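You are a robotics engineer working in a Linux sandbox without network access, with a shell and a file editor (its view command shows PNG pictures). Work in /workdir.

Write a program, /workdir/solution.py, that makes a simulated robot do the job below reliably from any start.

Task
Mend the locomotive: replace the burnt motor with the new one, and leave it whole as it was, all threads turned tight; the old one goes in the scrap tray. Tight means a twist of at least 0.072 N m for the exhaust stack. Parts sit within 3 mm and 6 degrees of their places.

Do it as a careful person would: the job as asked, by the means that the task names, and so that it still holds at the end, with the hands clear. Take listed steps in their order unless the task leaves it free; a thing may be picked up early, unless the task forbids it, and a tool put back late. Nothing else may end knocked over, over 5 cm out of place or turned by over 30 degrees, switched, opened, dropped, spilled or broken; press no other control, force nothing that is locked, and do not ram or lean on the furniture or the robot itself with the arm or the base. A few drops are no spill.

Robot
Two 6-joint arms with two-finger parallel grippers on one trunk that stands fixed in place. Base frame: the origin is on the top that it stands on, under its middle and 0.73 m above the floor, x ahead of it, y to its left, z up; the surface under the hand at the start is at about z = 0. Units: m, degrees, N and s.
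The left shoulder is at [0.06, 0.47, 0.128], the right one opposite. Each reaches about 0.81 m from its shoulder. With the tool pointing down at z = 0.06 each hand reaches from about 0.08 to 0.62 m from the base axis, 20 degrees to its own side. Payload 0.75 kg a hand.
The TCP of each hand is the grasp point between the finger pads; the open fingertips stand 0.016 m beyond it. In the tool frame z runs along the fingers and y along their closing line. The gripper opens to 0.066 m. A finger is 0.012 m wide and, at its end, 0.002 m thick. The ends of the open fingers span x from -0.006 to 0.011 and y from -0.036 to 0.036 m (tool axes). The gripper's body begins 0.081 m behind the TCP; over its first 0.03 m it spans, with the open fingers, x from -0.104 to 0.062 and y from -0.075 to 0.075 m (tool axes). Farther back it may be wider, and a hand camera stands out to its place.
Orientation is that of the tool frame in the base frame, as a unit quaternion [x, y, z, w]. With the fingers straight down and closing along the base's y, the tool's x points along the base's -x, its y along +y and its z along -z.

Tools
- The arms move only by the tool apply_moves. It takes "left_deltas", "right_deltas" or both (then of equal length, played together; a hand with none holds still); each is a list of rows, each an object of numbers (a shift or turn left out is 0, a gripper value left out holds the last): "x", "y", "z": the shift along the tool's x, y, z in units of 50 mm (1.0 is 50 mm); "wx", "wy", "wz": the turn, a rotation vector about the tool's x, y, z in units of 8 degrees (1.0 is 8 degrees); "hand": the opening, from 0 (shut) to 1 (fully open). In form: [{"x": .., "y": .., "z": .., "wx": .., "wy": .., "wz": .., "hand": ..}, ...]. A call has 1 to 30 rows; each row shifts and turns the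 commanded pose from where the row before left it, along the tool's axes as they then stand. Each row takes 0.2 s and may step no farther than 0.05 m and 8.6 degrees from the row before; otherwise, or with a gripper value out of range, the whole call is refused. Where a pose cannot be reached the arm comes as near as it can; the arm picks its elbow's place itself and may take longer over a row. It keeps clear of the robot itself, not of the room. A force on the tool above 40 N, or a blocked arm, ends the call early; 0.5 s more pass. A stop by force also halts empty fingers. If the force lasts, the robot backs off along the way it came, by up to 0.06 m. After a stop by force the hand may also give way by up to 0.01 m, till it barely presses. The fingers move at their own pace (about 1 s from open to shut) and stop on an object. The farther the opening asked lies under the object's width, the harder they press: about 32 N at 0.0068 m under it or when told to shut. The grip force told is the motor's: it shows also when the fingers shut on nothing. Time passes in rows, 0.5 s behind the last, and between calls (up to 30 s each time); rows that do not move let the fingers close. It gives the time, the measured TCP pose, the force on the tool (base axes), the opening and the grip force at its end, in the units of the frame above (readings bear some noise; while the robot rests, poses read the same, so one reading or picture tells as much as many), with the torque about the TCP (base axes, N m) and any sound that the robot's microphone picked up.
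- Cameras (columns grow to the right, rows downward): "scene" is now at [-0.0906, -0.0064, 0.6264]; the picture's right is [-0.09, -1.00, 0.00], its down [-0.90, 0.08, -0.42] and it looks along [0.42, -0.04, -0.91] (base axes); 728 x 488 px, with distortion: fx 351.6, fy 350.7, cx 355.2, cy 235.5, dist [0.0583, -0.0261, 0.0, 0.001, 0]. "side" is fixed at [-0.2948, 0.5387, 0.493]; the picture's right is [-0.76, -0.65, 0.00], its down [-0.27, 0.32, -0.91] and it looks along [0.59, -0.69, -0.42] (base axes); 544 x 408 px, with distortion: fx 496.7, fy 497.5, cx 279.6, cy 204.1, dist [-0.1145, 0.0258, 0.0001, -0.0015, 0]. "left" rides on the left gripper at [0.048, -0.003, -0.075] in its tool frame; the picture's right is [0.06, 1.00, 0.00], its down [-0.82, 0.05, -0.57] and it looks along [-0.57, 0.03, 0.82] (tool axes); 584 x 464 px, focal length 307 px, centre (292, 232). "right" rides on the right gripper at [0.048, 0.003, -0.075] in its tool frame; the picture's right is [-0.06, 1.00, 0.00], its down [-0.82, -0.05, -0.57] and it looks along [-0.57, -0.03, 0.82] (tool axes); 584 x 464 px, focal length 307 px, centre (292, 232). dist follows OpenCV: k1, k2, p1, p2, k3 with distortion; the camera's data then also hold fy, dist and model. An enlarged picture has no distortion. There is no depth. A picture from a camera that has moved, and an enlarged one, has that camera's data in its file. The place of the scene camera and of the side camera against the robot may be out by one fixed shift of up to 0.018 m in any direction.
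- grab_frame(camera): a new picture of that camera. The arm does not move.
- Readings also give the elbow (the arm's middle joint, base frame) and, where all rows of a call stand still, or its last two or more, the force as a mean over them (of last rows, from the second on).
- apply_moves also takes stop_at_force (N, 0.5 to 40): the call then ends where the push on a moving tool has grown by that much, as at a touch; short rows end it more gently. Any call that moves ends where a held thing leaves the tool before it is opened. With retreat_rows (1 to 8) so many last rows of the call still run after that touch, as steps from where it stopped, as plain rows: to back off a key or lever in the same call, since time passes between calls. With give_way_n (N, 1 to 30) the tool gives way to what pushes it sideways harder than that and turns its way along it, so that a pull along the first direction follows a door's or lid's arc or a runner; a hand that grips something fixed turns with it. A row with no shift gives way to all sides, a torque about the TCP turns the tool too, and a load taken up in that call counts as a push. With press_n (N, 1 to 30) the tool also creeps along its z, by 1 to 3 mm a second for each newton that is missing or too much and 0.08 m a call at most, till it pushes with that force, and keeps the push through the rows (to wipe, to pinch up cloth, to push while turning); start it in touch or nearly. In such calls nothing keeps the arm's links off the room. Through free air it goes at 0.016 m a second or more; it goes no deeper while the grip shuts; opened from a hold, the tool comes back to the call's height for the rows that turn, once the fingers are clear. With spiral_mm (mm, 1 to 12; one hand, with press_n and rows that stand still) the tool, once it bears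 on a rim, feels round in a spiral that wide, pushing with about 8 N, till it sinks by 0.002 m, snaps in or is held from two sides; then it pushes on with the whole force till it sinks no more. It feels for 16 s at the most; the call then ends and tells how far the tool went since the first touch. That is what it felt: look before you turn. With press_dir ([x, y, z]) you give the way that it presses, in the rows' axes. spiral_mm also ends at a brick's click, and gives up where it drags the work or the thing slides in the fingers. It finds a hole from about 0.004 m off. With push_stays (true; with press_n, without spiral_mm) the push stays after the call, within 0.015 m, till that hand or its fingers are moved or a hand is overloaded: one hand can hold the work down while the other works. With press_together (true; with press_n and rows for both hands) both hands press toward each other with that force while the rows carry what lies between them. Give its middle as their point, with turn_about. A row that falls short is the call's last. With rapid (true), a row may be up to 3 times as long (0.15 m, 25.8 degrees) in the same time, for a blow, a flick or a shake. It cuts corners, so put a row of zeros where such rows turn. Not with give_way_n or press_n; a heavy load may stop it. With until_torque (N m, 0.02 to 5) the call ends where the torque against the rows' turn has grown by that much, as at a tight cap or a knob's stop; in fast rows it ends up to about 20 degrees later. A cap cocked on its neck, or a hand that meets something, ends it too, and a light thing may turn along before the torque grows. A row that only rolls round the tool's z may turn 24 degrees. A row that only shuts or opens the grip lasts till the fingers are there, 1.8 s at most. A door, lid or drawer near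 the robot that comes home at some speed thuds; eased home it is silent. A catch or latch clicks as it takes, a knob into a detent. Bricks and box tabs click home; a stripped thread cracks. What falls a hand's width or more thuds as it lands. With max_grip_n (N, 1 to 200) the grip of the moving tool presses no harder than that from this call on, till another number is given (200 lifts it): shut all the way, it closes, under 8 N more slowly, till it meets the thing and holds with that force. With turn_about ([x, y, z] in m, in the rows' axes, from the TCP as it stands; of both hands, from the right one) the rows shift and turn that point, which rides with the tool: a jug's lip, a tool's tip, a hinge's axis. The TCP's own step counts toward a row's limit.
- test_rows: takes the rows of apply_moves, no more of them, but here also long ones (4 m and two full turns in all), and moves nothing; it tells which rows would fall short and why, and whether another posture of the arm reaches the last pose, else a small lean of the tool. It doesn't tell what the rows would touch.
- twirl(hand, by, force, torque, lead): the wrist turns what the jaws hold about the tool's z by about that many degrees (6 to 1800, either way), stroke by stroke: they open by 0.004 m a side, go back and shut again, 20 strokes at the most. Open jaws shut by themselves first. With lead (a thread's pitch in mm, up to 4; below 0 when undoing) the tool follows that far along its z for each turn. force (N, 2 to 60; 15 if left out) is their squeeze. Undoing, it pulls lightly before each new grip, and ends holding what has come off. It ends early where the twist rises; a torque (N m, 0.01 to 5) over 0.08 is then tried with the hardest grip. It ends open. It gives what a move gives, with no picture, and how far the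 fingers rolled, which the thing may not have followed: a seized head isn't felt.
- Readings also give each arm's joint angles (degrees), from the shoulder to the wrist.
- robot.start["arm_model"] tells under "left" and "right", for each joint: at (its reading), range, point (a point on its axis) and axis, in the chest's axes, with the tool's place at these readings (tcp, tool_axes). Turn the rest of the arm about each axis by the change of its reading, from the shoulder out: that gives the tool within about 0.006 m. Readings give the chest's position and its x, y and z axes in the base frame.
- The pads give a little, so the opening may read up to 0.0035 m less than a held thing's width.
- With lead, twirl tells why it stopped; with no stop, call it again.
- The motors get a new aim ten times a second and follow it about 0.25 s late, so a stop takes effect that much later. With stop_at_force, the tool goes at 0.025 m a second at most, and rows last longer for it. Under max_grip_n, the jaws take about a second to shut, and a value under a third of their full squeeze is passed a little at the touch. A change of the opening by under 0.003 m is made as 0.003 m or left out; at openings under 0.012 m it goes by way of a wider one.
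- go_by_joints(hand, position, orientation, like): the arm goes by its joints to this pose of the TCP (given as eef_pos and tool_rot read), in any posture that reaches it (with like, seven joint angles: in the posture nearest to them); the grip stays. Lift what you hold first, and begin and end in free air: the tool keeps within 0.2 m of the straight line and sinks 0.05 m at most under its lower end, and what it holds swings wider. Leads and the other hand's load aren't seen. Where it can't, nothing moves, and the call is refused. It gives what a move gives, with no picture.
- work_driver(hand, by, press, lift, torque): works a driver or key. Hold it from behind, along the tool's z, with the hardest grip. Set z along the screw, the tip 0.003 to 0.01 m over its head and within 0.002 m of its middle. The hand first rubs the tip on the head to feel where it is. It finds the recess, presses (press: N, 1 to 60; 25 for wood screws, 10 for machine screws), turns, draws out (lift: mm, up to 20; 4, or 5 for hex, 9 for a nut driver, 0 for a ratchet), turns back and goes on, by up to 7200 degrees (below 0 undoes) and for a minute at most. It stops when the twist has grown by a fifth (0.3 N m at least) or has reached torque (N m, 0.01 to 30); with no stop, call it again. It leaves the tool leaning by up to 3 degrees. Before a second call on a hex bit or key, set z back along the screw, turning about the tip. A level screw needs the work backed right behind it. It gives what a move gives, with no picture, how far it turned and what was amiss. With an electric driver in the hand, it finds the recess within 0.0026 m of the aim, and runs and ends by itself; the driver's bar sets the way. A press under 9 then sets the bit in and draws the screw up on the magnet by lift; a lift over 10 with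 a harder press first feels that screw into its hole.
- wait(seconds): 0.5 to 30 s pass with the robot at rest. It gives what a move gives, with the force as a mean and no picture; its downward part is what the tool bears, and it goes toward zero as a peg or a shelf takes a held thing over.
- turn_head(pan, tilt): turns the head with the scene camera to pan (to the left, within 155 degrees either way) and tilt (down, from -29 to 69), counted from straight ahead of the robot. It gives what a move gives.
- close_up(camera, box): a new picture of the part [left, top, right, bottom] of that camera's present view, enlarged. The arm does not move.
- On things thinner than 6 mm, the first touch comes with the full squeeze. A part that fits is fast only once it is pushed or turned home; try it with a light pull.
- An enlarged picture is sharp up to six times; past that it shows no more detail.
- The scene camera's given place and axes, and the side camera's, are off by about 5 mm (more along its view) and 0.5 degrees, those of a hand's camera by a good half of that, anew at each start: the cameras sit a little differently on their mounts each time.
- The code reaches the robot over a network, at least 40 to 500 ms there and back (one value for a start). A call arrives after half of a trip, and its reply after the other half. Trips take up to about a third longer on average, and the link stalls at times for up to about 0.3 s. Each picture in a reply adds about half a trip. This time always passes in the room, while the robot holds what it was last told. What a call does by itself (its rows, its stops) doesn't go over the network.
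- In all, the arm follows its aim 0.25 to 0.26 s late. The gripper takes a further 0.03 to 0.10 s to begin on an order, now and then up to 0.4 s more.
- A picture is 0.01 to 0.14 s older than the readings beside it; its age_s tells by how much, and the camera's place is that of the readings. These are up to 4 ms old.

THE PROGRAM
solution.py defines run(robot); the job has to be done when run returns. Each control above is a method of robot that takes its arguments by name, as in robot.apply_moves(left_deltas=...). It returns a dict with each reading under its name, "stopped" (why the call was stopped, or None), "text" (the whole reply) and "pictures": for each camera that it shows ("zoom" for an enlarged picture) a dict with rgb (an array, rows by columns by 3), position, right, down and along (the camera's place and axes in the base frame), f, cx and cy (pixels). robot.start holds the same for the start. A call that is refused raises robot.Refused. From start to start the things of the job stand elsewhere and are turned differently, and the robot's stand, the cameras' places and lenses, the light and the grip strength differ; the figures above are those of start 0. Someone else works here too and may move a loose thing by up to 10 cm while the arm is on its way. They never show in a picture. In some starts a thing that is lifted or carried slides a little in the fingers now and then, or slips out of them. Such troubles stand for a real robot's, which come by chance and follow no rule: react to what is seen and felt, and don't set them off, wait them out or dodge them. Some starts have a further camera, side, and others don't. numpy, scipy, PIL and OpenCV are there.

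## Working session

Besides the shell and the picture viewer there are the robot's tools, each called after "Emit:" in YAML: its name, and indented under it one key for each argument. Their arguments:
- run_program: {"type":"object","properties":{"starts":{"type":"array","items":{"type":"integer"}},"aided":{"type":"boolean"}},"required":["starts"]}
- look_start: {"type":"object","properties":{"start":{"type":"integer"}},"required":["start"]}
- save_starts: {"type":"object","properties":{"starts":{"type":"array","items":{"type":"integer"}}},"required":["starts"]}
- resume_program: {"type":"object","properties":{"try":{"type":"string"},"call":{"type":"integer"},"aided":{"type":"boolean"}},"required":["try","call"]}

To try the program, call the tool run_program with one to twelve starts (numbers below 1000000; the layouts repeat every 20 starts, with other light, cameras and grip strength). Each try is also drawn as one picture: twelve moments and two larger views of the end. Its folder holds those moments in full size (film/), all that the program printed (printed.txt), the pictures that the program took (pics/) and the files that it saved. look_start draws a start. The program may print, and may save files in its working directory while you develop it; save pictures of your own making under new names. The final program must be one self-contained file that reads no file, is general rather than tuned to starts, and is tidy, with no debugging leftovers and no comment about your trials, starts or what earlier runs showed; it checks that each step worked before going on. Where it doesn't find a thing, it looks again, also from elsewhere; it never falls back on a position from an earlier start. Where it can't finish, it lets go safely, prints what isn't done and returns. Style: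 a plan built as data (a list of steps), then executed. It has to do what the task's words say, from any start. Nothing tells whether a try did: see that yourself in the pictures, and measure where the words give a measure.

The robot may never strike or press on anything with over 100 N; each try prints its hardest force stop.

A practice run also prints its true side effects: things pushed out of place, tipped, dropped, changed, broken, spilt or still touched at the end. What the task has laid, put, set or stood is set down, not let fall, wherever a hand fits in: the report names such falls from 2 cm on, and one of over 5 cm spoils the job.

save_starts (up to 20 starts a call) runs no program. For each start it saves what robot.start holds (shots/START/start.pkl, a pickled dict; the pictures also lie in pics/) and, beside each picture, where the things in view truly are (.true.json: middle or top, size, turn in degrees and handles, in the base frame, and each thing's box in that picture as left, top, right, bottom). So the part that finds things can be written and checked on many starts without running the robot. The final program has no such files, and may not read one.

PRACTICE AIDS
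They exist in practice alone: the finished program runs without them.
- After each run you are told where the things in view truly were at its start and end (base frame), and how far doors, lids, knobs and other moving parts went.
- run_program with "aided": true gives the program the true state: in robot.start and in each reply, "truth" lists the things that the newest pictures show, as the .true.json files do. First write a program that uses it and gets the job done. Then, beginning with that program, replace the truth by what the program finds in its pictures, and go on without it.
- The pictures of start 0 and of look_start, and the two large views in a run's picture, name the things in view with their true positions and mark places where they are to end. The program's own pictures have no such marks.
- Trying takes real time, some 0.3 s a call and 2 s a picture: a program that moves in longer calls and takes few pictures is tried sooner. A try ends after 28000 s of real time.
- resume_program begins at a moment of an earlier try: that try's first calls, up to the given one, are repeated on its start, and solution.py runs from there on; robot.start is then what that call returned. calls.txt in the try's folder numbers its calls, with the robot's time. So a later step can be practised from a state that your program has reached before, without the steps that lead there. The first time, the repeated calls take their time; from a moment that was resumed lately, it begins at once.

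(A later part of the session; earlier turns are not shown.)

```bash
cd /workdir; ls; wc -l src/*.py; cat src/g_job.py
```

```text
__pycache__
dev
ls_starts.py
pics
runs
shots
solution.py
src
start0
  106 src/a_geom.py
  126 src/b_shape.py
  311 src/c_vision.py
  231 src/d_things.py
  360 src/e_arm.py
  106 src/f_bench.py
  721 src/g_job.py
 1961 total
# ------------------------------------------------------------------------------------ job

WILD, ROUGH, FAIR, FINE = spread(12, 6, 2, 4), spread(10, 3.5, 1, 4), spread(4, 4, 3, 3), spread(1.5, 1, 0.4, 0.7)
IN_FINGERS = np.r_[np.array([2.5, 0.5, 2.5]) * MM, np.radians([1.0, 4.0, 0.8])]
SLID = IN_FINGERS * [3, 1, 3, 1, 4, 1]
SEATED, UNSEATED, MOVED = spread(1, 1.2, 0.8, 1.5), spread(2, 2.5, 5, 3), spread(20, 1.5, 0.7, 6)
VANTAGE = {LOCO: (0.03, 0.18), TRAY: (0.04, 0.16), REST: (0.02, 0.14), BONNET: (0.01, 0.13)}
REACH = (0.21, 0.59)
FARTHEST = 0.69
SWING = 150
STROKE_LEAD = 0.8 * MM


class Job:
    def __init__(self, robot):
        self.link, self.bench = Link(robot), Bench()
        self.arms = [Arm(self.link, side) for side in ("right", "left")]
        self.arm, self.held, self.in_hand, self.width = self.arms[0], None, None, None

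    # Moving about

    def bulk(self):
        """The room that the hand takes with what it holds, in the tool's frame."""
        if self.held:
            return hand_boxes(self.arm.width) + [carry(self.in_hand, SHAPES[self.held].corners)]
        return hand_boxes(FULL_OPENING)

    def roomy(self, T):
        return self.arm.joints_for(T) is not None and clearance(self.bench.obstacles(), T, self.bulk()) > 0.012

    def way_to(self, target, reach):
        """Up, over whatever stands between, and down, swinging within that reach of the shoulder; a part is
        carried slowly and no higher than it takes. Gives how much that crowds the tall things, and the path."""
        arm, things, bulk, height = self.arm, self.bench.things(4 * MM), self.bulk(), 0.0
        floor, pace = (0.035, 0.015) if self.held else (0.07, 0.03)
        margin = 0.009 if self.held and arm is self.arms[0] else 0.022
        here, q = arm.tool, arm.q
        bends = [arm.stretched(arm.drawn_in(T, reach)) for T in (here, target) if arm.span(T) > reach]
        for corner in bends + [target]:
            for T in [arm.true_tool(q)] + arm.line(q, corner, 0.008):
                A = shifted(T, z=max(0, height - T[2, 3]))
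                while lowest(A, bulk) < floor or clearance(things, A, bulk) < margin:
                    A = shifted(A, z=5 * MM)
                    height = A[2, 3]
            q = arm.joints_at(corner)
        over = [arm.stretched(shifted(T, z=max(0, height - T[2, 3])))
                for T in (here, *bends, target) if T[2, 3] < height or T is not here and T is not target]
        path = arm.path(over + [target], pace)
        room = np.array([clearance(self.bench.tall(), arm.true_tool(q), bulk) for q in path])
        return np.maximum(np.clip(0.8 * min(room[0], room[-1]), 4 * MM, 0.02) - room, 0).sum(), path

    def travel(self, target, opening=None):
        ways = []
        for reach in (1, 0.4, 0.34, 0.28, 0.23):
            with suppress(Trouble):
                ways.append(self.way_to(target, reach))
            if ways and ways[-1][0] == 0:
                break
        if not ways:
            raise Trouble(f"the {self.arm.side} hand cannot get there")
        self.arm.follow(min(ways, key=first)[1], opening)

    def withdraw(self):
        place = self.arm.pivots[0] * [1, 0.85, 0] + [0.22, 0, 0.26]
        target = pose(place, pointing_down(self.arm.bearing(pose(place))))
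        if gap(self.arm.tool, target)[0] > 0.03:
            self.travel(target, opening=None if self.held else FULL_OPENING)

    def use(self, arm):
        if arm is not self.arm:
            self.withdraw()
            self.arm = arm
        if not arm.calibrated:
            self.calibrate()

    def nearer_arm(self, T):
        return min(self.arms, key=lambda arm: arm.span(T))

    def worker(self):
        """The arm that reaches every seat of the locomotive."""
        for arm in self.arms:
            if all(arm.gets_to(self.bench.seat(name) @ part.grip.pose) for name, part in PARTS.items()):
                return arm
        raise Trouble("neither hand reaches all of the locomotive")

    # Finding things

    def note(self, name, fit):
        """Keeps a convincing fit; a thing that looks the same from both ends keeps its heading."""
        if not convincing(fit):
            return False
        T, before = fit.pose, self.bench.at.get(name)
        if name == STACK:
            T = T @ pose(turn=spin("z", -heading(inv(before) @ T)))
        elif name in (*ALIKE_AT_BOTH_ENDS, BONNET) and before is not None:
            T = facing_as(before, T)
        self.bench.move(name, T)
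        return True

    def screen(self, view, name):
        """Tells the view what may stand in front of the thing."""
        view.screens = self.bench.screens(but=name) + [arm.screen() for arm in self.arms]
        if self.held not in (None, name):
            view.screens.append((SHAPES[self.held], self.arm.tool @ self.in_hand, 1.5 * MM))
        return view

    def sight(self, name, *unsure, view=None):
        """Looks for a thing about where it was, with the hand's camera; given a second spread, also farther off."""
        shape, guess = self.bench.shape(name), self.bench.at[name]
        view = view or self.arm.view(carry(guess, shape.corners), 0.006 + 2.5 * unsure[-1][0])
        guess = level(guess) if lean(guess) < 3 else guess
        return self.note(name, self.screen(view, name).verify(shape, guess, *(in_axes(guess, axes) for axes in unsure)))

    def sweep(self, name, view):
        place = self.bench.at[name][:3, 3] * [1, 1, 0]
        return self.note(name, self.screen(view, name).sweep(self.bench.shape(name), place, 0.11))

    def search(self, name):
        """Looks for a thing round where it was, with the scene camera, which tells its height poorly."""
        self.withdraw()
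        place, camera = self.bench.at[name][:3, 3], told_camera(self.link.picture("scene"))
        found = self.sweep(name, View(self.link.framed("scene", carry(inv(camera), [place]), 0.14)))
        self.bench.move(name, shifted(self.bench.at[name], z=place[2] - self.bench.at[name][2, 3]))
        return found

    def vantage(self, name):
        """A place for the hand from which a thing shows well, past the bonnet if that is held."""
        back, height = VANTAGE.get(name, (0.0, 0.095))
        sides = (-0.75, 0.75) if self.held == BONNET else (0,)
        for turn, z, side in product((0, 180, 90, -90), (height, height + 0.04), sides):
            T = level(self.bench.at[name]) @ pose(turn=spin("z", turn))
            T = self.arm.stretched(T @ pose([back + z - height, side * z, z], pointing_down(180)))
            if self.roomy(T):
                return T
        raise Trouble(f"the {self.arm.side} hand cannot get over the {name}")

    def find(self, name):
        """Brings the hand over a thing and sees where it is, looking farther afield if it has moved."""
        for _ in range(0 if name in self.bench.astray else 4):
            before = self.bench.at[name]
            self.travel(self.vantage(name), opening=None if self.held else FULL_OPENING)
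            self.check_hold()
            if self.sight(name, ROUGH if self.arm.calibrated else WILD) or self.sweep(name, self.arm.view()):
                distance, angle = gap(before, self.bench.at[name])
                if distance < 0.02 and angle < 15:
                    return
            elif not self.search(name):
                break
        if name not in PARTS or not self.hunt(name):
            raise Trouble(f"the {name} was not found")

    def views_of(self, name, T, height, radius):
        """Pictures of the place where a part may lie at T, from three sides that give a clear view."""
        if self.arm.span(T) > FARTHEST:
            self.use(self.nearer_arm(T))
        arm, probe = self.arm, carry(T, SHAPES[name].skin(SHAPES[name].size / 5))
        stands, headings = [], []

        def drawback(stand):
            return stand[0] + sum(max(0, 1 - abs(wrap(stand[1] - yaw)) / 100) for yaw in headings)

        for yaw, z in product(range(0, 360, 30), (height, height + 0.04)):
            A = arm.stretched(pose(probe.mean(0), spin("z", yaw)) @ pose([0.013 - 0.47 * z, 0, z], pointing_down(0)))
            if self.roomy(A):
                hidden = self.bench.hidden((A @ arm.mount)[:3, 3], probe, name).mean()
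                stands.append((hidden + 2 * z + 0.3 * abs(wrap(yaw - arm.bearing(T))) / 180, yaw, A))
        for _ in stands[:3]:
            _, yaw, A = min(stands, key=drawback)
            headings.append(yaw)
            self.travel(A, opening=FULL_OPENING)
            yield self.screen(arm.view(probe, radius), name)

    def spots(self, name, views):
        """Poses of a part where its colour shows in the views: the likeliest, by their strength and nearness."""
        shape, (colour, radius), last, found = SHAPES[name], LOOSE[name].spot, self.bench.at[name][:3, 3], []
        for view in views:
            eye = view.camera[:3, 3]
            view.screens = self.bench.lookalikes(colour, name) + [arm.screen() for arm in self.arms]
            for strength, place in sorted(view.blobs(colour, radius, self.bench.paper), key=first)[-5:]:
                foot = self.bench.surface(eye, place, name)
                place = foot + (eye - foot) * shape.middle[2] / (eye - foot)[2]
                found.append((-strength / (1 + (norm((place - last)[:2]) / 0.25) ** 2),
                              shifted(shape.laid(-Z), *place[:2], foot[2])))
        return [T for _, T in sorted(found, key=first)[:8]]

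    def leads(self, name):
        """Where to look for a lost part: where it was, where its colour shows near there, on the deck, farther off."""
        yield self.bench.at[name]
        yield from self.spots(name, self.views_of(name, self.bench.at[name], 0.21, 0.5))
        yield self.bench.seat(name)
        for x in (-0.015, 0.06):
            yield self.bench.seat(name) @ pose([x, 0, 0] - PARTS[name].seat[:3, 3] * X)
        self.stand_clear()
        yield from self.spots(name, [View(self.link.picture("scene"))])

    def study(self, name, lead):
        """Looks closely at one place. Tells how well the part fits there, and how it then lies."""
        shape, rests = SHAPES[name], [side for _, *sides in LOOSE[name].rests for side in sides]
        views, T, score = [], lead, 0.0
        for view in self.views_of(name, lead, 0.08 + 0.6 * shape.size, 0.5 * shape.size):
            views.append(view)
            rival = view.tumbled(shape, T if score > 0.6 else lead, rests).pose
            _, T, score = max((agreement(views, shape, A) for A in (T, rival)), key=first)
        if score > 0.45:
            turns = [shape.turned(spin("xz", turn)) for turn in product(range(0, 360, 30), (0, 180))]
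            _, T, score = max((agreement(views, shape, T @ turn) for turn in turns), key=first)
        return score, T

    def hunt(self, name):
        """Finds a lost part, however it lies; the more places are tried, the less it takes to convince."""
        self.bench.lose(name)
        last, places, best = self.bench.at[name], [], (0.0, None)
        for lead in self.leads(name):
            if all(norm(lead[:3, 3] - place) > 0.2 * SHAPES[name].size for place in places):
                places.append(lead[:3, 3])
                best = max(best, self.study(name, lead), key=first)
                if best[0] > max(0.69 - 0.025 * len(places), 0.585):
                    self.bench.put(name, facing_as(last, best[1]) if name in ALIKE_AT_BOTH_ENDS else best[1])
                    return True
        return False

    def survey(self):
        """Clears the view, and finds the things and the leaflet with the scene camera."""
        self.stand_clear()
        for pan in (None, 0, 25, -25):
            if pan is not None:
                self.link.call("turn_head", pan=pan, tilt=60)
            view = View(self.link.picture("scene"))
            for name, colour, height in ((LOCO, "yellow", 0.07), (TRAY, "red", 0.01), (REST, "blue", 0.006)):
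                for place in [p for p in view.patches(colour, height) if 0 < p[0] < 0.65 and abs(p[1]) < 0.55][:3]:
                    if name not in self.bench.at:
                        self.note(name, self.screen(view, name).sweep(self.bench.shape(name), place, 0.04))
            if all(name in self.bench.at for name in (LOCO, TRAY, REST)):
                break
        else:
            raise Trouble("the locomotive, the tray and the motor's rest were not all found")
        view.screens = self.bench.screens(margin=8 * MM)
        self.bench.paper = view.paper_foot()
        for name in (TRAY, REST):
            T = self.bench.at[name]
            if abs(wrap(heading(T) - self.nearer_arm(T).bearing(T))) < 90:
                self.bench.at[name] = T @ HALF_TURN
        self.bench.at[NEW_MOTOR] = shifted(self.bench.at[REST], z=6 * MM)
        self.search(NEW_MOTOR)

    def calibrate(self):
        """Learns how the arm's readings are out, from looks at one thing with the wrist turned this way and that."""
        arm = self.arm
        marks = (LOCO, REST, TRAY) if arm is self.arms[0] else (REST, LOCO, TRAY)
        name = min(marks, key=lambda name: max(arm.span(self.bench.at[name]), REACH[1]))
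        unsure = spread(0.5, 0.5, 0.25, 0.2) if name == LOCO else spread(0.6, 0.8, 0.5, 0.2)
        arm.find_camera()
        mount, sightings, expected = arm.mount, [], self.bench.at[name]
        self.find(name)
        for roll, back, side, rise in ((0, 0, 0, 0.02), (-70, 0, 0.03, 0), (0, 0.06, 0, 0), (70, 0, -0.03, 0),
                                       (-70, 0.03, -0.03, 0.02), (70, 0.03, 0.03, 0.02), (0, 0.04, 0.04, 0.04)):
            T = self.bench.at[name]
            T = pose(T[:3, 3] * [1, 1, 0], spin("z", arm.bearing(T))) @ pose([-back, side, VANTAGE[name][1] + rise])
            T = T @ pose(turn=spin("z", roll)) @ pose([-0.02, 0, 0], pointing_down(0))
            if not self.roomy(T):
                continue
            self.travel(T)
            if not self.sight(name, WILD):
                sightings = []
                self.find(name)
                continue
            sightings.append((arm.q, inv(arm.tool @ arm.mount) @ self.bench.at[name]))
            stand, misfit = arm.calibrate(sightings, mount, unsure)
            self.bench.move(name, stand)
            if len(sightings) >= 4 and misfit < 0.3 * len(sightings):
                arm.calibrated = True
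                if gap(expected, stand)[0] < 0.035:
                    self.bench.move(name, pose(expected[:3, 3] * [1, 1, 0], stand[:3, :3]))
                    self.bench.shift((stand - expected)[:3, 3] * [1, 1, 0])
                return
        arm.bias, arm.mount = 0 * arm.bias, mount
        raise Trouble(f"the {arm.side} arm could not be set true")

    # Handling parts

    def gripping(self):
< truncated lines 300-382 >
...      self.arm.shut(PARTS[name].squeeze)
        if abs(self.arm.width + 1 * MM - width) > 3 * MM:
            self.bench.lose(name)
            raise Trouble(f"the fingers did not close on the {name}")

    def comes_off(self):
        """Pulls lightly at the held part and tells whether the locomotive stays behind; if not, lets it down again."""
        start, stand, before = self.arm.tool, self.bench.at[LOCO], self.over_seat()
        self.arm.go(shifted(start, z=0.011), pace=0.003, learn=False)
        free = self.sight(LOCO, spread(2, 4, 2, 1)) and self.over_seat() > before + 4 * MM
        self.bench.move(LOCO, stand)
        if not free:
            self.arm.go(start, pace=0.003, learn=False)
            self.bench.fit(self.held)
            self.held = None
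        return free

    def lift(self):
        self.arm.go(self.arm.stretched(shifted(self.arm.tool, z=0.02)), pace=0.006)
        self.bench.astray.discard(self.held)
        self.check_hold(self.arm.view())

    def pick(self, name, rather):
        """Takes a part up, with that arm if it can."""
        arm = self.arm if name in self.bench.astray else self.choose(name, rather)[0]
        for _ in self.arms:
            self.use(arm)
            self.find(self.bench.owner(name))
            arm, lie, grip = self.choose(name, rather)
            if arm is self.arm:
                break
        else:
            raise Trouble(f"the {name} has moved out of the {self.arm.side} hand's reach")
        if name not in self.bench.fitted:
            self.bench.put(name, lie)
            if not grip:
                self.nudge(name)
        if not grip:
            raise Trouble(f"neither hand can get at the {name}")
        self.reach_for(name, grip)
        self.grasp(name, grip.width)
        aside = self.bench.from_under(name)
        self.hold(name, grip)
        if aside.any():
            arm.go(shifted(arm.tool, *aside + 2 * MM * Z), pace=0.003, learn=False)
        if name not in (CLIP, STACK) or gap(self.bench.seat(name), arm.tool @ self.in_hand)[0] > 0.01:
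            arm.go(shifted(arm.tool, z=0.011), pace=0.003, learn=False)
        elif not self.comes_off():
            raise Trouble(f"the {name} does not come off")
        self.lift()

    def fetch(self, name, arm=None):
        """Gets a part well into a hand (that arm's, if one is named); if need be, puts it down and takes it anew."""
        for _ in range(6):
            self.pick(name, arm or self.arm)
            if arm in (None, self.arm) and self.well_held():
                return
            self.park(arm or self.arm)
        raise Trouble(f"the {name} does not come to sit well in the hand")

    def release(self):
        arm, name, self.held = self.arm, self.held, None
        arm.relax()
        self.bench.put(name, arm.tool @ self.in_hand)
        arm.open(opening_for(self.width))
        out = way_out(arm.tool, carry(self.bench.at[name], SHAPES[name].corners))
        arm.go(arm.stretched(shifted(arm.tool, *out)), pace=0.008)

    def set_down(self, place):
        T, corners = self.arm.stretched(shifted(place @ inv(self.in_hand), z=0.009)), [SHAPES[self.held].corners]
        self.travel(shifted(T, z=lowest(place, corners) + 0.009 - lowest(T @ self.in_hand, corners)))
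        self.check_hold()
        self.arm.lower(0.03)
        self.release()

    def free_spot(self, corners, hands):
        """A clear place near at hand for a part with these corners, and for each (arm, tool pose) at it."""
        obstacles, here, boxes, spots = self.bench.obstacles(), self.arm.tool, hand_boxes(opening_for(self.width)), []
        (_, giving), (taker, taking) = hands
        for x, y in product(np.arange(0.02, 0.55, 0.015), np.arange(-0.44, 0.45, 0.015)):
            spans = [arm.span(pose([x, y, 0])) for arm, _ in hands]
            if REACH[0] < min(spans) and max(spans) < REACH[1]:
                cost = abs(norm([x, y] - here[:2, 3]) - 0.04) + 3 * max(0, max(spans) - 0.48)
                spots += [(cost + 0.0005 * abs(wrap(yaw + heading(giving) - heading(here))), x, y, yaw)
                          for yaw in range(0, 360, 30)]

        def rooms(T):
            yield clearance(obstacles, T, [corners]) - 0.008
            for arm, tool in hands:
                yield clearance(obstacles, T @ tool, boxes)
                yield arm.elbow_room(obstacles, T)
                yield clearance(obstacles, shifted(T @ tool, z=0.14), boxes)
            yield REACH[1] + 0.008 - taker.span(T)
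            yield float(all(arm.gets_to(T @ tool) for arm, tool in hands))
            yield float(taker.gets_to(taker.drawn_in(T @ taking, taker.span(T @ taking) - 0.012)))

        best, most = None, 0.008
        for _, x, y, yaw in sorted(spots):
            T = pose([x, y, 0], spin("z", yaw))
            if all(room > most for room in rooms(T)):
                best, most = T, min(rooms(T))
                if most > 0.027:
                    break
        if best is None:
            raise Trouble(f"there is no room to put the {self.held} down")
        return best

    def park(self, taker):
        """Puts the held part on the table, as near to upright as the grip allows, where that arm can take it again."""
        name, grip = self.held, Grip(inv(self.in_hand), self.width)
        _, lie, rest = best_rest(name, grip)
        _, twin, again = (ways_to_take(name, rest) or [(0, lie, grip)])[0]
        hands = [(self.arm, lie @ grip.pose), (taker, twin @ again.pose)]
        spot = self.free_spot(carry(rest, SHAPES[name].corners), hands)
        self.set_down(spot @ lie)
        if lean(lie) > 3:
            self.bench.put(name, spot @ rest)
            self.bench.lose(name)

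    def offer(self):
        """Lowers the held part by sight till it rests in its seat."""
        arm, name = self.arm, self.held
        entry = PARTS[name].entry

        def at_height(height):
            return self.bench.seat(name) @ pose([0, 0, height]) @ inv(self.in_hand)

        def hover():
            return arm.true_tool(arm.nodded(arm.joints_at(at_height(entry - 1 * MM), arm.q), -4.5 * MM))

        def look():
            view = arm.view()
            self.check_hold(view)
            if not self.well_held():
                raise Trouble(f"the {name} has slid in the fingers")
            return self.sight(LOCO, FINE, view=view)

        if name == BONNET:
            self.find(LOCO)
            self.travel(at_height(0.085) @ pose([0.003, 0, 0]))
            arm.settle(at_height(0.085) @ pose([0.003, 0, 0]), 1.5 * MM)
            arm.go(at_height(0.047) @ pose([0.003, 0, 0]), pace=0.006)
            look()
            arm.settle(at_height(0.036), 1 * MM, 0.04)
        else:
            self.travel(at_height(0.03))
            if not look():
                raise Trouble("the locomotive is not where it was")
        for slack in (0, 0.4 * MM, 0.8 * MM):
            arm.go(hover(), pace=0.005)
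            look()
            arm.settle(hover(), 0.5 * MM, self.in_hand[2, 3])
            arm.lower(entry + 0.012)
            self.check_hold(arm.view())
            if self.over_seat() < PARTS[name].proud + slack:
                return
        raise Trouble(f"the {name} does not go into its seat")

    def confirm(self, name, slack=0.0):
        """Sees whether the part sits in its seat, or at most that much higher; tells how high."""
        self.bench.put(name, shifted(self.bench.seat(name), z=slack / 2))
        self.bench.lose(name)
        self.travel(self.vantage(LOCO), opening=FULL_OPENING)
        view = self.arm.view(carry(self.bench.at[LOCO], SHAPES[LOCO].corners))
        if not self.sight(LOCO, FINE, view=view):
            raise Trouble("the locomotive is not where it was")
        if not self.sight(name, SEATED, UNSEATED, view=view):
            raise Trouble(f"the {name} does not show at its place")
        rise = np.clip(self.bench.at[name][2, 3] - self.bench.seat(name)[2, 3], 0, slack)
        distance, angle = gap(shifted(self.bench.seat(name), z=rise), self.bench.at[name])
        if distance > 2.5 * MM or angle > 4:
            raise Trouble(f"the {name} does not sit right")
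        self.bench.fit(name)
        return rise

    def regrip(self, name, roll, rise):
        """Opens round a part that is so far up its thread, rolls the wrist to that angle and shuts again."""
        arm, seat, grip = self.arm, self.bench.seat(name), PARTS[name].grip
        arm.open(opening_for(grip.width))
        arm.roll(roll)
        arm.settle(seat @ pose([0, 0, rise], spin("z", heading(arm.tool) - heading(seat))) @ grip.pose, 1.2 * MM)
        self.grasp(name, grip.width)

    def make_ready(self, name):
        """Fits again what belongs under a part, if that has had to come out."""
        for below in BUILD[:BUILD.index(name)]:
            if below not in self.bench.fitted:
                self.fit(below)

    # The steps

    def bring_near(self, name):
        worker = self.worker()
        if self.choose(name, worker)[0] is not worker:
            self.pick(name, worker)
            self.park(worker)

    def unscrew(self, name):
        if name not in self.bench.fitted:
            return
        grip = PARTS[name].grip
        self.use(self.worker())
        self.find(LOCO)
        self.reach_for(name, grip)
        for stroke in range(12):
            self.regrip(name, SWING, min(stroke / 6, 1) * THREAD_LENGTH)
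            self.arm.roll(-SWING)
            if stroke >= 6:
                self.bench.put(name, self.arm.tool @ inv(grip.pose))
                self.hold(name, grip)
                if self.comes_off():
                    break
        else:
            raise Trouble(f"the {name} does not come off")
        self.lift()
        self.park(self.arm)

    def lay_aside(self, name):
        if name in self.bench.fitted:
            self.pick(name, self.worker())
            self.park(self.arm)

    def scrap(self, name):
        def berth():
            return level(self.bench.at[TRAY]) @ pose([0.007, 0, 0.004])

        over = berth() @ PARTS[name].grip.pose
        self.use(next((arm for arm in self.arms if arm.gets_to(over)), self.nearer_arm(over)))
        self.find(TRAY)
        self.fetch(name, self.arm)
        self.travel(self.arm.stretched(shifted(berth() @ inv(self.in_hand), z=0.045)))
        if not self.sight(TRAY, FINE, MOVED):
            self.find(TRAY)
        self.set_down(berth())
        self.find(name)
        middle = SHAPES[name].middle
        if (abs(carry(inv(berth()) @ self.bench.at[name], middle) - middle) > [0.03, 0.025, 0.008]).any():
            raise Trouble(f"the {name} does not lie in the tray")
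        self.bench.astray.discard(name)

    def fit(self, name):
        self.make_ready(name)
        self.fetch(name, self.worker())
        self.link.snapped = False
        self.offer()
        home = name != CLIP or self.arm.press(34)
        self.release()
        if not home:
            self.bench.lose(name)
            raise Trouble(f"the {name} does not snap home")
        self.confirm(name)

    def screw_on(self, name):
        if name not in self.bench.fitted:
            self.make_ready(name)
            self.fetch(name, self.worker())
            self.offer()
            self.release()
        arm, grip, idle = self.arm, PARTS[name].grip, [0.03]
        rise = self.confirm(name, THREAD_LENGTH)
        self.reach_for(name, Grip(shifted(grip.pose, z=rise), grip.width))
        for stroke in range(12):
            self.regrip(name, -SWING, max(rise - stroke * STROKE_LEAD, 0))
            if not arm.roll(SWING - 25, step=11, until_torque=0.05):
                idle.append(arm["torque"][2])
            elif arm.wring(np.median(idle) + 0.1):
                break
        else:
            raise Trouble(f"the {name} does not come tight")
        arm.open(opening_for(grip.width))
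        self.confirm(name)

    def stand_clear(self):
        for arm in self.arms[::-1]:
            self.arm = arm
            self.withdraw()

    # When something goes wrong

    def empty_hand(self):
        """Notes a part that has slipped out, puts down one that is still held, and opens the fingers."""
        arm, name = self.arm, self.held
        arm.call("wait", seconds=1)
        if name and not self.gripping():
            arm.shut(PARTS[name].squeeze)
            self.bench.astray.add(name)
            self.width = arm.width
            if arm.width < 2 * MM:
                T = arm.tool @ self.in_hand
                place = carry(T, SHAPES[name].middle)
                foot = self.bench.surface(place, place * [1, 1, 0], name)
                self.bench.put(name, shifted(SHAPES[name].laid(-Z, T[:3, :3]), *foot))
                self.held = None
        if self.held:
            self.park(arm)
        else:
            arm.relax()
            arm.open(min(FULL_OPENING, arm.width + 0.014))

    def recover(self):
        """Empties the hand, stands each part that has gone astray on the table again, and checks the locomotive."""
        self.empty_hand()
        if self.arm is self.arms[0] and self.arm.calibrated:
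            self.find(LOCO)
        for name in sorted(self.bench.astray):
            self.fetch(name)
            self.park(self.arm)
        if NEW_MOTOR in self.bench.fitted and STACK not in self.bench.fitted:
            self.use(self.worker())
            self.confirm(self.bench.fitted[-1])

    def give_up(self):
        """Puts down what is held and takes the hands away, as far as that can be done."""
        for action in (self.empty_hand, self.stand_clear):
            try:
                action()
            except Trouble as trouble:
                print(f"While stopping, {trouble}.")


PLAN = [
    ("find the things", Job.survey),
    ("put the new motor within reach", Job.bring_near, NEW_MOTOR),
    ("unscrew the exhaust stack", Job.unscrew, STACK),
    ("lift off the bonnet", Job.lay_aside, BONNET),
    ("lift out the battery pack", Job.lay_aside, BATTERY),
    ("pull off the motor clip", Job.lay_aside, CLIP),
    ("put the burnt motor in the scrap tray", Job.scrap, OLD_MOTOR),
    ("fit the new motor", Job.fit, NEW_MOTOR),
    ("press the motor clip home", Job.fit, CLIP),
    ("fit the battery pack", Job.fit, BATTERY),
    ("fit the bonnet", Job.fit, BONNET),
    ("screw the exhaust stack on tight", Job.screw_on, STACK),
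    ("take the hands away", Job.stand_clear),
]
TRIES = 8


def attempt(job, title, step, *things):
    for tried in range(TRIES):
        try:
            if tried:
                job.recover()
            step(job, *things)
            return True
        except Trouble as trouble:
            print(f"Trying to {title}: {trouble}.")
    return False


def run(robot):
    job = Job(robot)
    for done, entry in enumerate(PLAN):
        if not attempt(job, *entry):
            job.give_up()
            print("Not done: " + "; ".join(title for title, *_ in PLAN[done:]) + ".")
            return
    print("The locomotive is mended.")
```

```bash
cd /workdir; cat src/e_arm.py; cat src/f_bench.py
```

```text
# ----------------------------------------------------------------------------------- arms

JOINTS = [0, 1, 3, 4, 5, 6]
FRICTION_PLAY = np.radians([0.2, 1.1, 0.35, 0.22, 0.3, 0.22])
BIAS_SPREAD = np.radians([1.0, 1.0, 1.2, 2.0, 2.0, 3.0, 1.5, 2.0, 4.0, 4.0])
MOUNT_SPREAD = np.r_[np.array([0.6, 0.15, 0.3]) * MM, np.radians([0.4, 0.4, 0.4])]
UPPER_ARM = 0.3
STILL = {"x": 0.0}


class Link:
    """The robot, its newest readings, and whether a catch has been heard."""

    def __init__(self, robot):
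        self.robot, self.reading, self.snapped = robot, robot.start, False

    def call(self, name, **arguments):
        try:
            reply = getattr(self.robot, name)(**arguments)
        except self.robot.Refused as refusal:
            raise Trouble(f"{name} was refused: {refusal}") from refusal
        if "left_eef_pos" in reply:
            self.reading = reply
        heard = reply["text"].partition("heard:")[2].partition("\n")[0]
        self.snapped |= "snap" in heard or "click" in heard
        return reply

    def picture(self, camera, window=None):
        if window is None:
            return self.call("grab_frame", camera=camera)["pictures"][camera]
        return self.call("close_up", camera=camera, box=[float(side) for side in window])["pictures"]["zoom"]

    def framed(self, camera, points, margin):
        """A picture of just the part of the view that holds these points, given in the camera's frame."""
        whole = self.robot.start["pictures"][camera]
        size = np.array(whole["rgb"].shape[1::-1])
        depth = np.maximum(points[:, 2:], 0.02)
        pixel = points[:, :2] / depth * whole["f"] + [whole["cx"], whole["cy"]]
        pad = margin / depth * whole["f"]
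        low, high = np.clip((pixel - pad).min(0), 0, size), np.clip((pixel + pad).max(0), 0, size)
        half = size / 2 * max(((high - low) / size).max(), 0.25)
        if half[0] > 0.45 * size[0]:
            return self.picture(camera)
        middle = np.clip((low + high) / 2, half, size - half)
        return self.picture(camera, np.r_[middle - half, middle + half])


class Arm:
    """One arm: where its tool truly is, and moves that allow for the friction in its joints."""

    def __init__(self, link, side):
        self.link, self.side = link, side
        start = link.robot.start
        model, chest = start["arm_model"][side], np.array(start["chest position"]).round(3)
        self.home = np.radians(model["at"])[JOINTS]
        self.limits = np.radians(model["range"])[JOINTS]
        self.pivots, self.axes = np.array(model["point"])[JOINTS] + chest, unit(np.array(model["axis"])[JOINTS])
        self.sense = np.sign(self.axes[0, 2])
        self.home_tool = pose(model["tcp"] + chest, Rotation.from_matrix(np.transpose(model["tool_axes"])).as_matrix())
        self.mount = inv(self.home_tool) @ told_camera(start["pictures"][side])
        self.bias, self.calibrated = np.zeros(len(BIAS_SPREAD)), False
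        self.lag = np.array([-FRICTION_PLAY, FRICTION_PLAY])
        self.q = self.home
        self.read()
        self.aim = self.q

    def __getitem__(self, name):
        return self.link.reading[f"{self.side}_{name}"]

    @property
    def width(self):
        return self["gripper_width"]

    @property
    def tool(self):
        return self.true_tool(self.q)

    def bearing(self, T):
        """The heading from the shoulder to a pose."""
        away = T[:2, 3] - self.pivots[0, :2]
        return np.degrees(np.arctan2(away[1], away[0]))

    def span(self, T):
        return norm(T[:2, 3] - self.pivots[0, :2])

    def drawn_in(self, T, span):
        """The pose moved straight toward the shoulder till it is that far from it."""
        return shifted(T, *(self.pivots[0, :2] - T[:2, 3]) * (1 - span / self.span(T)))

    def chain(self, q):
        """The tool's pose at these joint angles, with each joint's axis and pivot."""
        T, axes, pivots = np.eye(4), [], []
        turns = Rotation.from_rotvec(self.axes * (q - self.home)[:, None]).as_matrix()
        for turn, axis, pivot in zip(turns, self.axes, self.pivots):
            axes.append(T[:3, :3] @ axis)
            pivots.append(T[:3, :3] @ pivot + T[:3, 3])
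            T = T @ pose(pivot - turn @ pivot, turn)
        return T @ self.home_tool, np.array(axes), np.array(pivots)

    def bend(self, q, bias):
        """How far the joints truly stand from their readings: fixed offsets and sag under the hand's weight."""
        _, axes, pivots = self.chain(q)
        lever = np.cross(pivots[5] - pivots, axes)[:, 2]
        return bias[:6] + np.r_[0, bias[6:], 0] * lever

    def true_tool(self, q, bias=None):
        return self.chain(q + self.bend(q, self.bias if bias is None else bias))[0]

    def solve(self, target, q):
        """Joint angles near q that put the tool's reading at the target, and how far they miss it."""
        for _ in range(40):
            T, axes, pivots = self.chain(q)
            miss = np.r_[target[:3, 3] - T[:3, 3], Rotation.from_matrix(target[:3, :3] @ T[:3, :3].T).as_rotvec()]
            if abs(miss).max() < 1e-5:
                break
            J = np.c_[np.cross(axes, T[:3, 3] - pivots), axes].T
            step = np.linalg.solve(J.T @ J + 1e-5 * np.eye(6), J.T @ miss)
            q = q + step * min(1, 0.4 / abs(step).max())
        return q, abs(miss).max()

    def joints_for(self, target, near=None):
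        """The readings at which the tool truly is at the target, or None if it is out of reach."""
        bearing = self.bearing(target)
        usual = np.radians([self.sense * bearing, 10, 70, 0, 100, self.sense * wrap(bearing - heading(target) - 180)])
        q, miss = self.solve(target, usual if near is None else near)
        if near is None:
            q[5] = np.radians(wrap(np.degrees(q[5])))
        q = q - self.bend(q - self.bend(q, self.bias), self.bias)
        inside = (q > self.limits[:, 0] + 0.03).all() and (q < self.limits[:, 1] - 0.03).all()
        return q if miss < 1e-3 and inside and q[2] > 0.2 and q[4] > 0.3 and self.elbow_out(q) < 0.108 else None

    def joints_at(self, target, near=None):
        q = self.joints_for(target, near)
        if q is None:
            raise Trouble(f"the {self.side} hand cannot reach that far")
        return q

    def elbow_out(self, q):
        """How far the elbow stands out toward the wall on the robot's right."""
        return -UPPER_ARM * np.sin(q[1]) * np.sin(q[0]) * (self.side == "right")

    def reaches(self, T, bent=0.33):
        """Whether the tool can be at this pose with the elbow bent that much, and room to spare in the joints."""
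        q = self.joints_for(T)
        return q is not None and abs(q[5]) < 2.9 and q[2] > bent and 0.45 < q[4] < 2.1 and self.elbow_out(q) < 0.098

    def gets_to(self, T):
        """Whether the tool can come down to this pose from above."""
        return (self.reaches(T) and self.reaches(shifted(T, z=0.035))
                and self.reaches(self.stretched(shifted(T, z=0.14))))

    def elbow_room(self, obstacles, T):
        """How near the obstacles come to the arm's links when the hand is over T."""
        shoulder = pose(self.pivots[0] * [1, 1, 0], spin("z", self.bearing(T)))
        return clearance(obstacles, shoulder, [box(0, self.span(T), -0.03, 0.03, 0.16, 0.5)])

    def stretched(self, T):
        """The pose itself if it is in easy reach, else with the fingers leaning as far out or in as that takes."""
        across = spin("z", self.bearing(T))[:, 1]
        leaning = (pose(T[:3, 3], Rotation.from_rotvec(across * angle).as_matrix() @ T[:3, :3])
                   for angle in sorted(np.arange(-15, 16) * 0.04, key=abs))
        return next((A for A in leaning if self.reaches(A, 0.5)), T)

    def read(self):
        told = pose(self["eef_pos"], Rotation.from_quat(self["tool_rot"]).as_matrix())
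        self.q = self.solve(told, np.radians(self["joint angles"])[JOINTS])[0]

    def call(self, name, **arguments):
        reply = self.link.call(name, **arguments)
        self.read()
        return reply

    def send(self, rows, **options):
        """Plays the rows. Tells why they were cut short, if they were; the motors then aim at where they are."""
        reply = self.call("apply_moves", **{f"{self.side}_deltas": rows}, **options)
        stopped = reply["stopped"] or next((line for line in reply["text"].split("\n") if "out of reach" in line), None)
        if stopped:
            self.aim = self.q
        return stopped

    def line(self, q, target, pace):
        """Poses a row apart from these joint angles to the target: round the shoulder, the wrist turning as it can."""
        here, end = self.true_tool(q), self.joints_at(target)
        distance, angle = gap(here, target)
        angle = max(angle, np.degrees(abs(end - q)[[0, 3, 5]].sum()))
        count = int(np.ceil(max(distance / pace, angle / min(7.0, 600 * pace), 1e-3)))
        shoulder, sweep = self.pivots[0], wrap(self.bearing(target) - self.bearing(here))
        start, stop = here[:3, 3] - shoulder, spin("z", -sweep) @ (target[:3, 3] - shoulder)
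        return [pose(shoulder + spin("z", sweep * t) @ (start + t * (stop - start)),
                     self.true_tool(q + t * (end - q))[:3, :3]) for t in np.arange(1, count + 1) / count]

    def path(self, targets, pace):
        """Joint angles through the targets, with a pause at each corner."""
        path = [self.q]
        for target in targets:
            path += path[1:][-1:]
            for T in self.line(path[-1], target, pace):
                q = self.joints_for(T, path[-1])
                path.append(self.joints_at(self.stretched(T), path[-1]) if q is None else q)
        return path

    def aim_at(self, aims, rest=0, opening=None, **options):
        """Sends the motors' aim through these joint angles. Tells why the call was stopped, if it was."""
        poses = [self.chain(q)[0] for q in [self.aim, *aims]]
        rows = [row for A, B in zip(poses, poses[1:]) for row in rows_between(A, B)] + [STILL] * rest
        if opening is not None:
            rows[0] = dict(rows[0], hand=float(opening / FULL_OPENING))
        self.aim = aims[-1]
        for k in range(0, len(rows), 30):
            stopped = self.send(rows[k:k + 30], **options)
            if stopped:
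                return stopped
        return None

    def follow(self, path, opening=None, learn=True):
        """Leads each joint along the path by what its friction takes, and learns that from where it ends."""
        mark, way, aims = path[0].copy(), np.zeros(6), []
        for q, ahead in zip(path, path[1:] + path[-1:]):
            moving = abs(ahead - mark) > np.radians(0.02)
            turned = moving & (np.sign(ahead - mark) != way)
            way[moving], mark[moving] = np.sign(ahead - mark)[moving], ahead[moving]
            if q is not path[0] or turned.any():
                aims.append(q + np.select([way < 0, way > 0], self.lag, self.lag.mean(0)))
        stopped = self.aim_at(aims + aims[-1:] * 2 + [path[-1] + self.lag.mean(0)], opening=opening)
        if stopped:
            raise Trouble(f"the {self.side} hand was stopped: {stopped}")
        if gap(self.tool, self.true_tool(path[-1]))[0] > 0.04:
            raise Trouble(f"the {self.side} hand did not get where it was sent")
        if learn:
            short = np.clip(path[-1] - self.q, -FRICTION_PLAY, FRICTION_PLAY) * (way != 0)
            self.lag += short * np.where([way < 0, way > 0], 0.7, 0.35)
            play = np.clip((self.lag[1] - self.lag[0]) / 2, 0.4 * FRICTION_PLAY, 2 * FRICTION_PLAY)
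            self.lag = self.lag.mean(0) + [-play, play]

    def relax(self):
        """Puts each joint's aim midway in its play, where it neither pushes nor creeps."""
        self.aim_at([self.q + self.lag.mean(0)])

    def go(self, *targets, pace=0.03, opening=None, learn=True):
        self.follow(self.path(targets, pace), opening, learn)

    def settle(self, target, within, depth=0.0):
        """Creeps till the point at that depth along the fingers is about within that distance of its place."""
        point = np.array([0, 0, depth])
        for slack in within + np.arange(20) * 0.08 * MM:
            miss, angle = carry(target, point) - carry(self.tool, point), gap(self.tool, target)[1]
            if angle > 1.0 + slack / MM / 3 or norm(miss) > 5 * MM:
                self.go(target, pace=0.003)
            elif norm(miss[:2]) > slack or abs(miss[2]) > slack + 1 * MM:
                T, axes, pivots = self.chain(self.q)
                turns = np.linalg.solve(np.cross(axes, carry(T, point) - pivots)[:3].T, miss)
                self.aim_at([self.aim + np.r_[0.7 * turns, 0, 0, 0]])
            else:
                return
        raise Trouble(f"the {self.side} hand does not get to its place")

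    def nodded(self, q, drop):
        """The joint angles at which the shoulder alone has lowered the tool by about so much."""
        return q + np.eye(6)[1] * drop / norm(self.chain(q)[0][:2, 3] - self.pivots[1, :2])

    def bear_down(self, step):
        """Nods the shoulder's aim down by a step. Tells how far the tool sank and what it then bears."""
        height = self.tool[2, 3]
        if self.aim_at([self.nodded(self.aim, step)], rest=3):
            raise Trouble(f"the {self.side} hand met something hard")
        return height - self.tool[2, 3], self["mean force"][2]

    def lower(self, most):
        """Lowers the tool by the shoulder alone till it is held up."""
        floor = self.tool[2, 3] - most
        self.aim_at([np.where(np.arange(6) == 1, self.q + self.lag[1], self.aim)], rest=3)
        free, stalled = self["mean force"][2], 0
        while self.tool[2, 3] > floor:
            sank, load = self.bear_down(2 * MM)
            free, stalled = (min(free + 0.5, load), 0) if sank > 1 * MM else (free, stalled + 1)
            if stalled > 10 or load > free + (13 if stalled < 2 else 7 if stalled < 5 else 4.5):
                return
        raise Trouble(f"the {self.side} hand met nothing to set its load on")

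    def press(self, most):
        """Bears down harder and harder till a catch snaps in, or the fingers slide; tells whether one did."""
        floor = self.tool[2, 3] - 4 * MM
        for _ in range(16):
            if self.link.snapped or self.bear_down(2 * MM)[1] > most or self.tool[2, 3] < floor:
                break
        return self.link.snapped

    def roll(self, to, step=20.0, **options):
        """Rolls the wrist to that many degrees, counted clockwise from above. Tells whether a twist ended it."""
        end = np.r_[self.aim[:5], np.radians(to) * self.sense]
        count = int(np.ceil(np.degrees(abs(end[5] - self.aim[5])) / step + 1e-6))
        rows = [{"wz": float(np.degrees(end[5] - self.aim[5]) * self.sense / count / 8)}] * count
        self.aim = end
        stopped = self.send(rows, **options)
        if stopped and "torque" not in stopped:
            raise Trouble(f"the {self.side} hand was stopped: {stopped}")
        return bool(stopped)

    def wring(self, enough):
        """Rolls on by small steps till the twist is enough; tells whether it has come to that."""
        twists = [0.0] * 3
        for to in np.arange(np.degrees(self.aim[5]) * self.sense + 3, 170, 2)[:16]:
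            self.roll(to)
            twists.append(self["torque"][2])
            if np.mean(twists[-3:]) > enough:
                return True
        return False

    def open(self, opening):
        self.send([{"hand": float(opening / FULL_OPENING)}])

    def shut(self, force):
        if self.send([{"hand": 0.0}, STILL], max_grip_n=force):
            self.send([{"hand": 0.0}, STILL], max_grip_n=force)

    def view(self, points=None, margin=0.012):
        """A picture from the hand's camera, enlarged round these points of the base frame."""
        if points is None:
            picture = self.link.picture(self.side)
        else:
            picture = self.link.framed(self.side, carry(inv(self.tool @ self.mount), points), margin)
        return View(picture, self.tool @ self.mount)

    def screen(self):
        return fingers(self.width), self.tool, 0.7 * MM

    def find_camera(self):
        """Finds how the camera sits on its mount from where the open fingers show."""
        view = View(self.link.picture(self.side), self.mount)
        fit = view.locate(finger_edges(self.width), np.eye(4), spread(3, 3, 0.3, 0.3))
        if fit.score > 0.85:
            self.mount = inv(fit.pose) @ self.mount
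        return fit.score > 0.85

    def calibrate(self, sightings, mount, unsure):
        """Learns the joints' offsets and the camera's seat from (joints, pose seen) of one thing on the table."""
        seen = self.true_tool(sightings[-1][0]) @ self.mount @ sightings[-1][1]

        def parts(x):
            stand = pose(np.r_[seen[:2, 3] + x[16:18], 0], spin("z", heading(seen) + np.degrees(x[18])))
            return x[:10], FINGERTIPS @ twist(x[10:16]) @ inv(FINGERTIPS) @ mount, stand

        def misfit(x):
            bias, camera, stand = parts(x)
            misses = [untwist(inv(stand) @ self.true_tool(q, bias) @ camera @ T) / unsure for q, T in sightings]
            return np.concatenate(misses + [x[:10] / BIAS_SPREAD, x[10:16] / MOUNT_SPREAD])

        found = least_squares(misfit, np.r_[self.bias, np.zeros(9)], loss="soft_l1", f_scale=2.0, x_scale=0.01)
        self.bias, self.mount, stand = parts(found.x)
        return stand, np.sqrt(np.mean(found.fun ** 2))


def rows_between(A, B):
    distance, angle = gap(A, B)
    count = int(np.ceil(max(distance / 0.048, angle / 8.3, 1e-3)))
    steps = [untwist(inv(blend(A, B, k / count)) @ blend(A, B, (k + 1) / count)) for k in range(count)]
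    return [dict(zip(("x", "y", "z", "wx", "wy", "wz"), np.r_[v[:3] / 0.05, np.degrees(v[3:]) / 8].tolist()))
            for v in steps]


# ---------------------------------------------------------------------------------- bench

class Bench:
    """Where the things were last seen, which parts may since have gone astray, and the room between them."""

    def __init__(self):
        self.at = {}
        self.fitted = (OLD_MOTOR, CLIP, BATTERY, BONNET, STACK)
        self.astray, self.paper = set(), np.zeros((0, 3))

    def shape(self, name):
        return locomotive(self.fitted) if name == LOCO else SHAPES[name]

    def seat(self, name):
        return self.at[LOCO] @ PARTS[name].seat

    def owner(self, name):
        return LOCO if name in self.fitted else name

    def where(self, name):
        return self.seat(name) if name in self.fitted else self.at[name]

    def take(self, name):
        self.fitted = tuple(other for other in self.fitted if other != name)
        self.at.pop(name, None)

    def put(self, name, T):
        self.take(name)
        self.at[name] = T

    def lose(self, name):
        self.put(name, self.where(name))
        self.astray.add(name)

    def fit(self, name):
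        self.take(name)
        self.astray.discard(name)
        self.fitted += (name,)

    def bears(self, name, T):
        """Whether a pose is over a thing's footprint."""
        return (abs((inv(self.at[name]) @ T)[:2, 3]) < self.shape(name).corners.max(0)[:2]).all()

    def move(self, name, T):
        """Notes a thing's new place; parts that lie on it go along."""
        if name in self.at and name not in PARTS:
            shift = T @ inv(self.at[name])
            riding = [part for part, place in self.at.items() if part in PARTS and self.bears(name, place)]
            self.at.update({part: shift @ self.at[part] for part in riding})
        self.at[name] = T

    def shift(self, by):
        self.at = {name: shifted(T, *by) for name, T in self.at.items()}
        self.paper = self.paper + by

    def screens(self, but=None, margin=1.5 * MM):
        return [(self.shape(name), T, margin) for name, T in self.at.items() if name != but]

    def lookalikes(self, colour, but):
        """As screens, those solids of the things that could be taken for that colour."""
        alike = MISTAKEN_FOR.get(colour, (colour,))
        found = [([solid for solid in shape.solids if solid[0] in alike], T) for shape, T, _ in self.screens(but)]
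        return [(Shape(solids), T, 3 * MM) for solids, T in found if solids]

    def hidden(self, eye, points, but):
        behind = [shape.hides(carry(inv(T), eye), carry(inv(T), points)) for shape, T, _ in self.screens(but)]
        return np.any(behind, axis=0)

    def surface(self, eye, place, but):
        """Where the line from the eye to a place on the table first meets a thing, or else the table."""
        ray = place + np.outer(np.linspace(1, 0, 200), eye - place)
        return ray[max(0, np.sum(~self.hidden(eye, ray, but)) - 1)]

    def from_under(self, name):
        """The shortest level shift that takes a part out from under the locomotive."""
        points = carry(inv(self.at[LOCO]) @ self.where(name), SHAPES[name].skin(4 * MM))
        points, half = points[points[:, 2] < 0.03], SHAPES[LOCO].corners.max(0) + 3 * MM
        ways = [way * max(0, abs(way) @ half - (points @ way).min(initial=1)) for way in (X, -X, Y, -Y)]
        return self.at[LOCO][:3, :3] @ min(ways, key=norm)

    def things(self, grain, but=None):
        return np.vstack([carry(T, shape.skin(grain)) for shape, T, _ in self.screens(but)] + [np.zeros((1, 3))])

    def tall(self):
        """Points on the robot's pole and on the leaflet, which leans back from its foot."""
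        return np.vstack([POLE] + [self.paper + [0.36 * z, 0, z] for z in np.arange(0, 0.3, 0.03)])

    def obstacles(self, grain=0.012, but=None):
        return np.vstack([self.things(grain, but), self.tall()])


def facing_as(before, T):
    """The pose, turned end for end if that brings it nearer to the one before."""
    return T @ HALF_TURN if T[:3, 0] @ before[:3, 0] < 0 else T


def lowest(T, solids):
    return min(carry(T, corners)[:, 2].min() for corners in solids)


def clearance(obstacles, T, boxes):
    """How near the obstacles come to the boxes, which are given in the frame T."""
    points = carry(inv(T), obstacles)
    return min(norm(np.maximum(np.maximum(b.min(0) - points, points - b.max(0)), 0), axis=1).min() for b in boxes)
```

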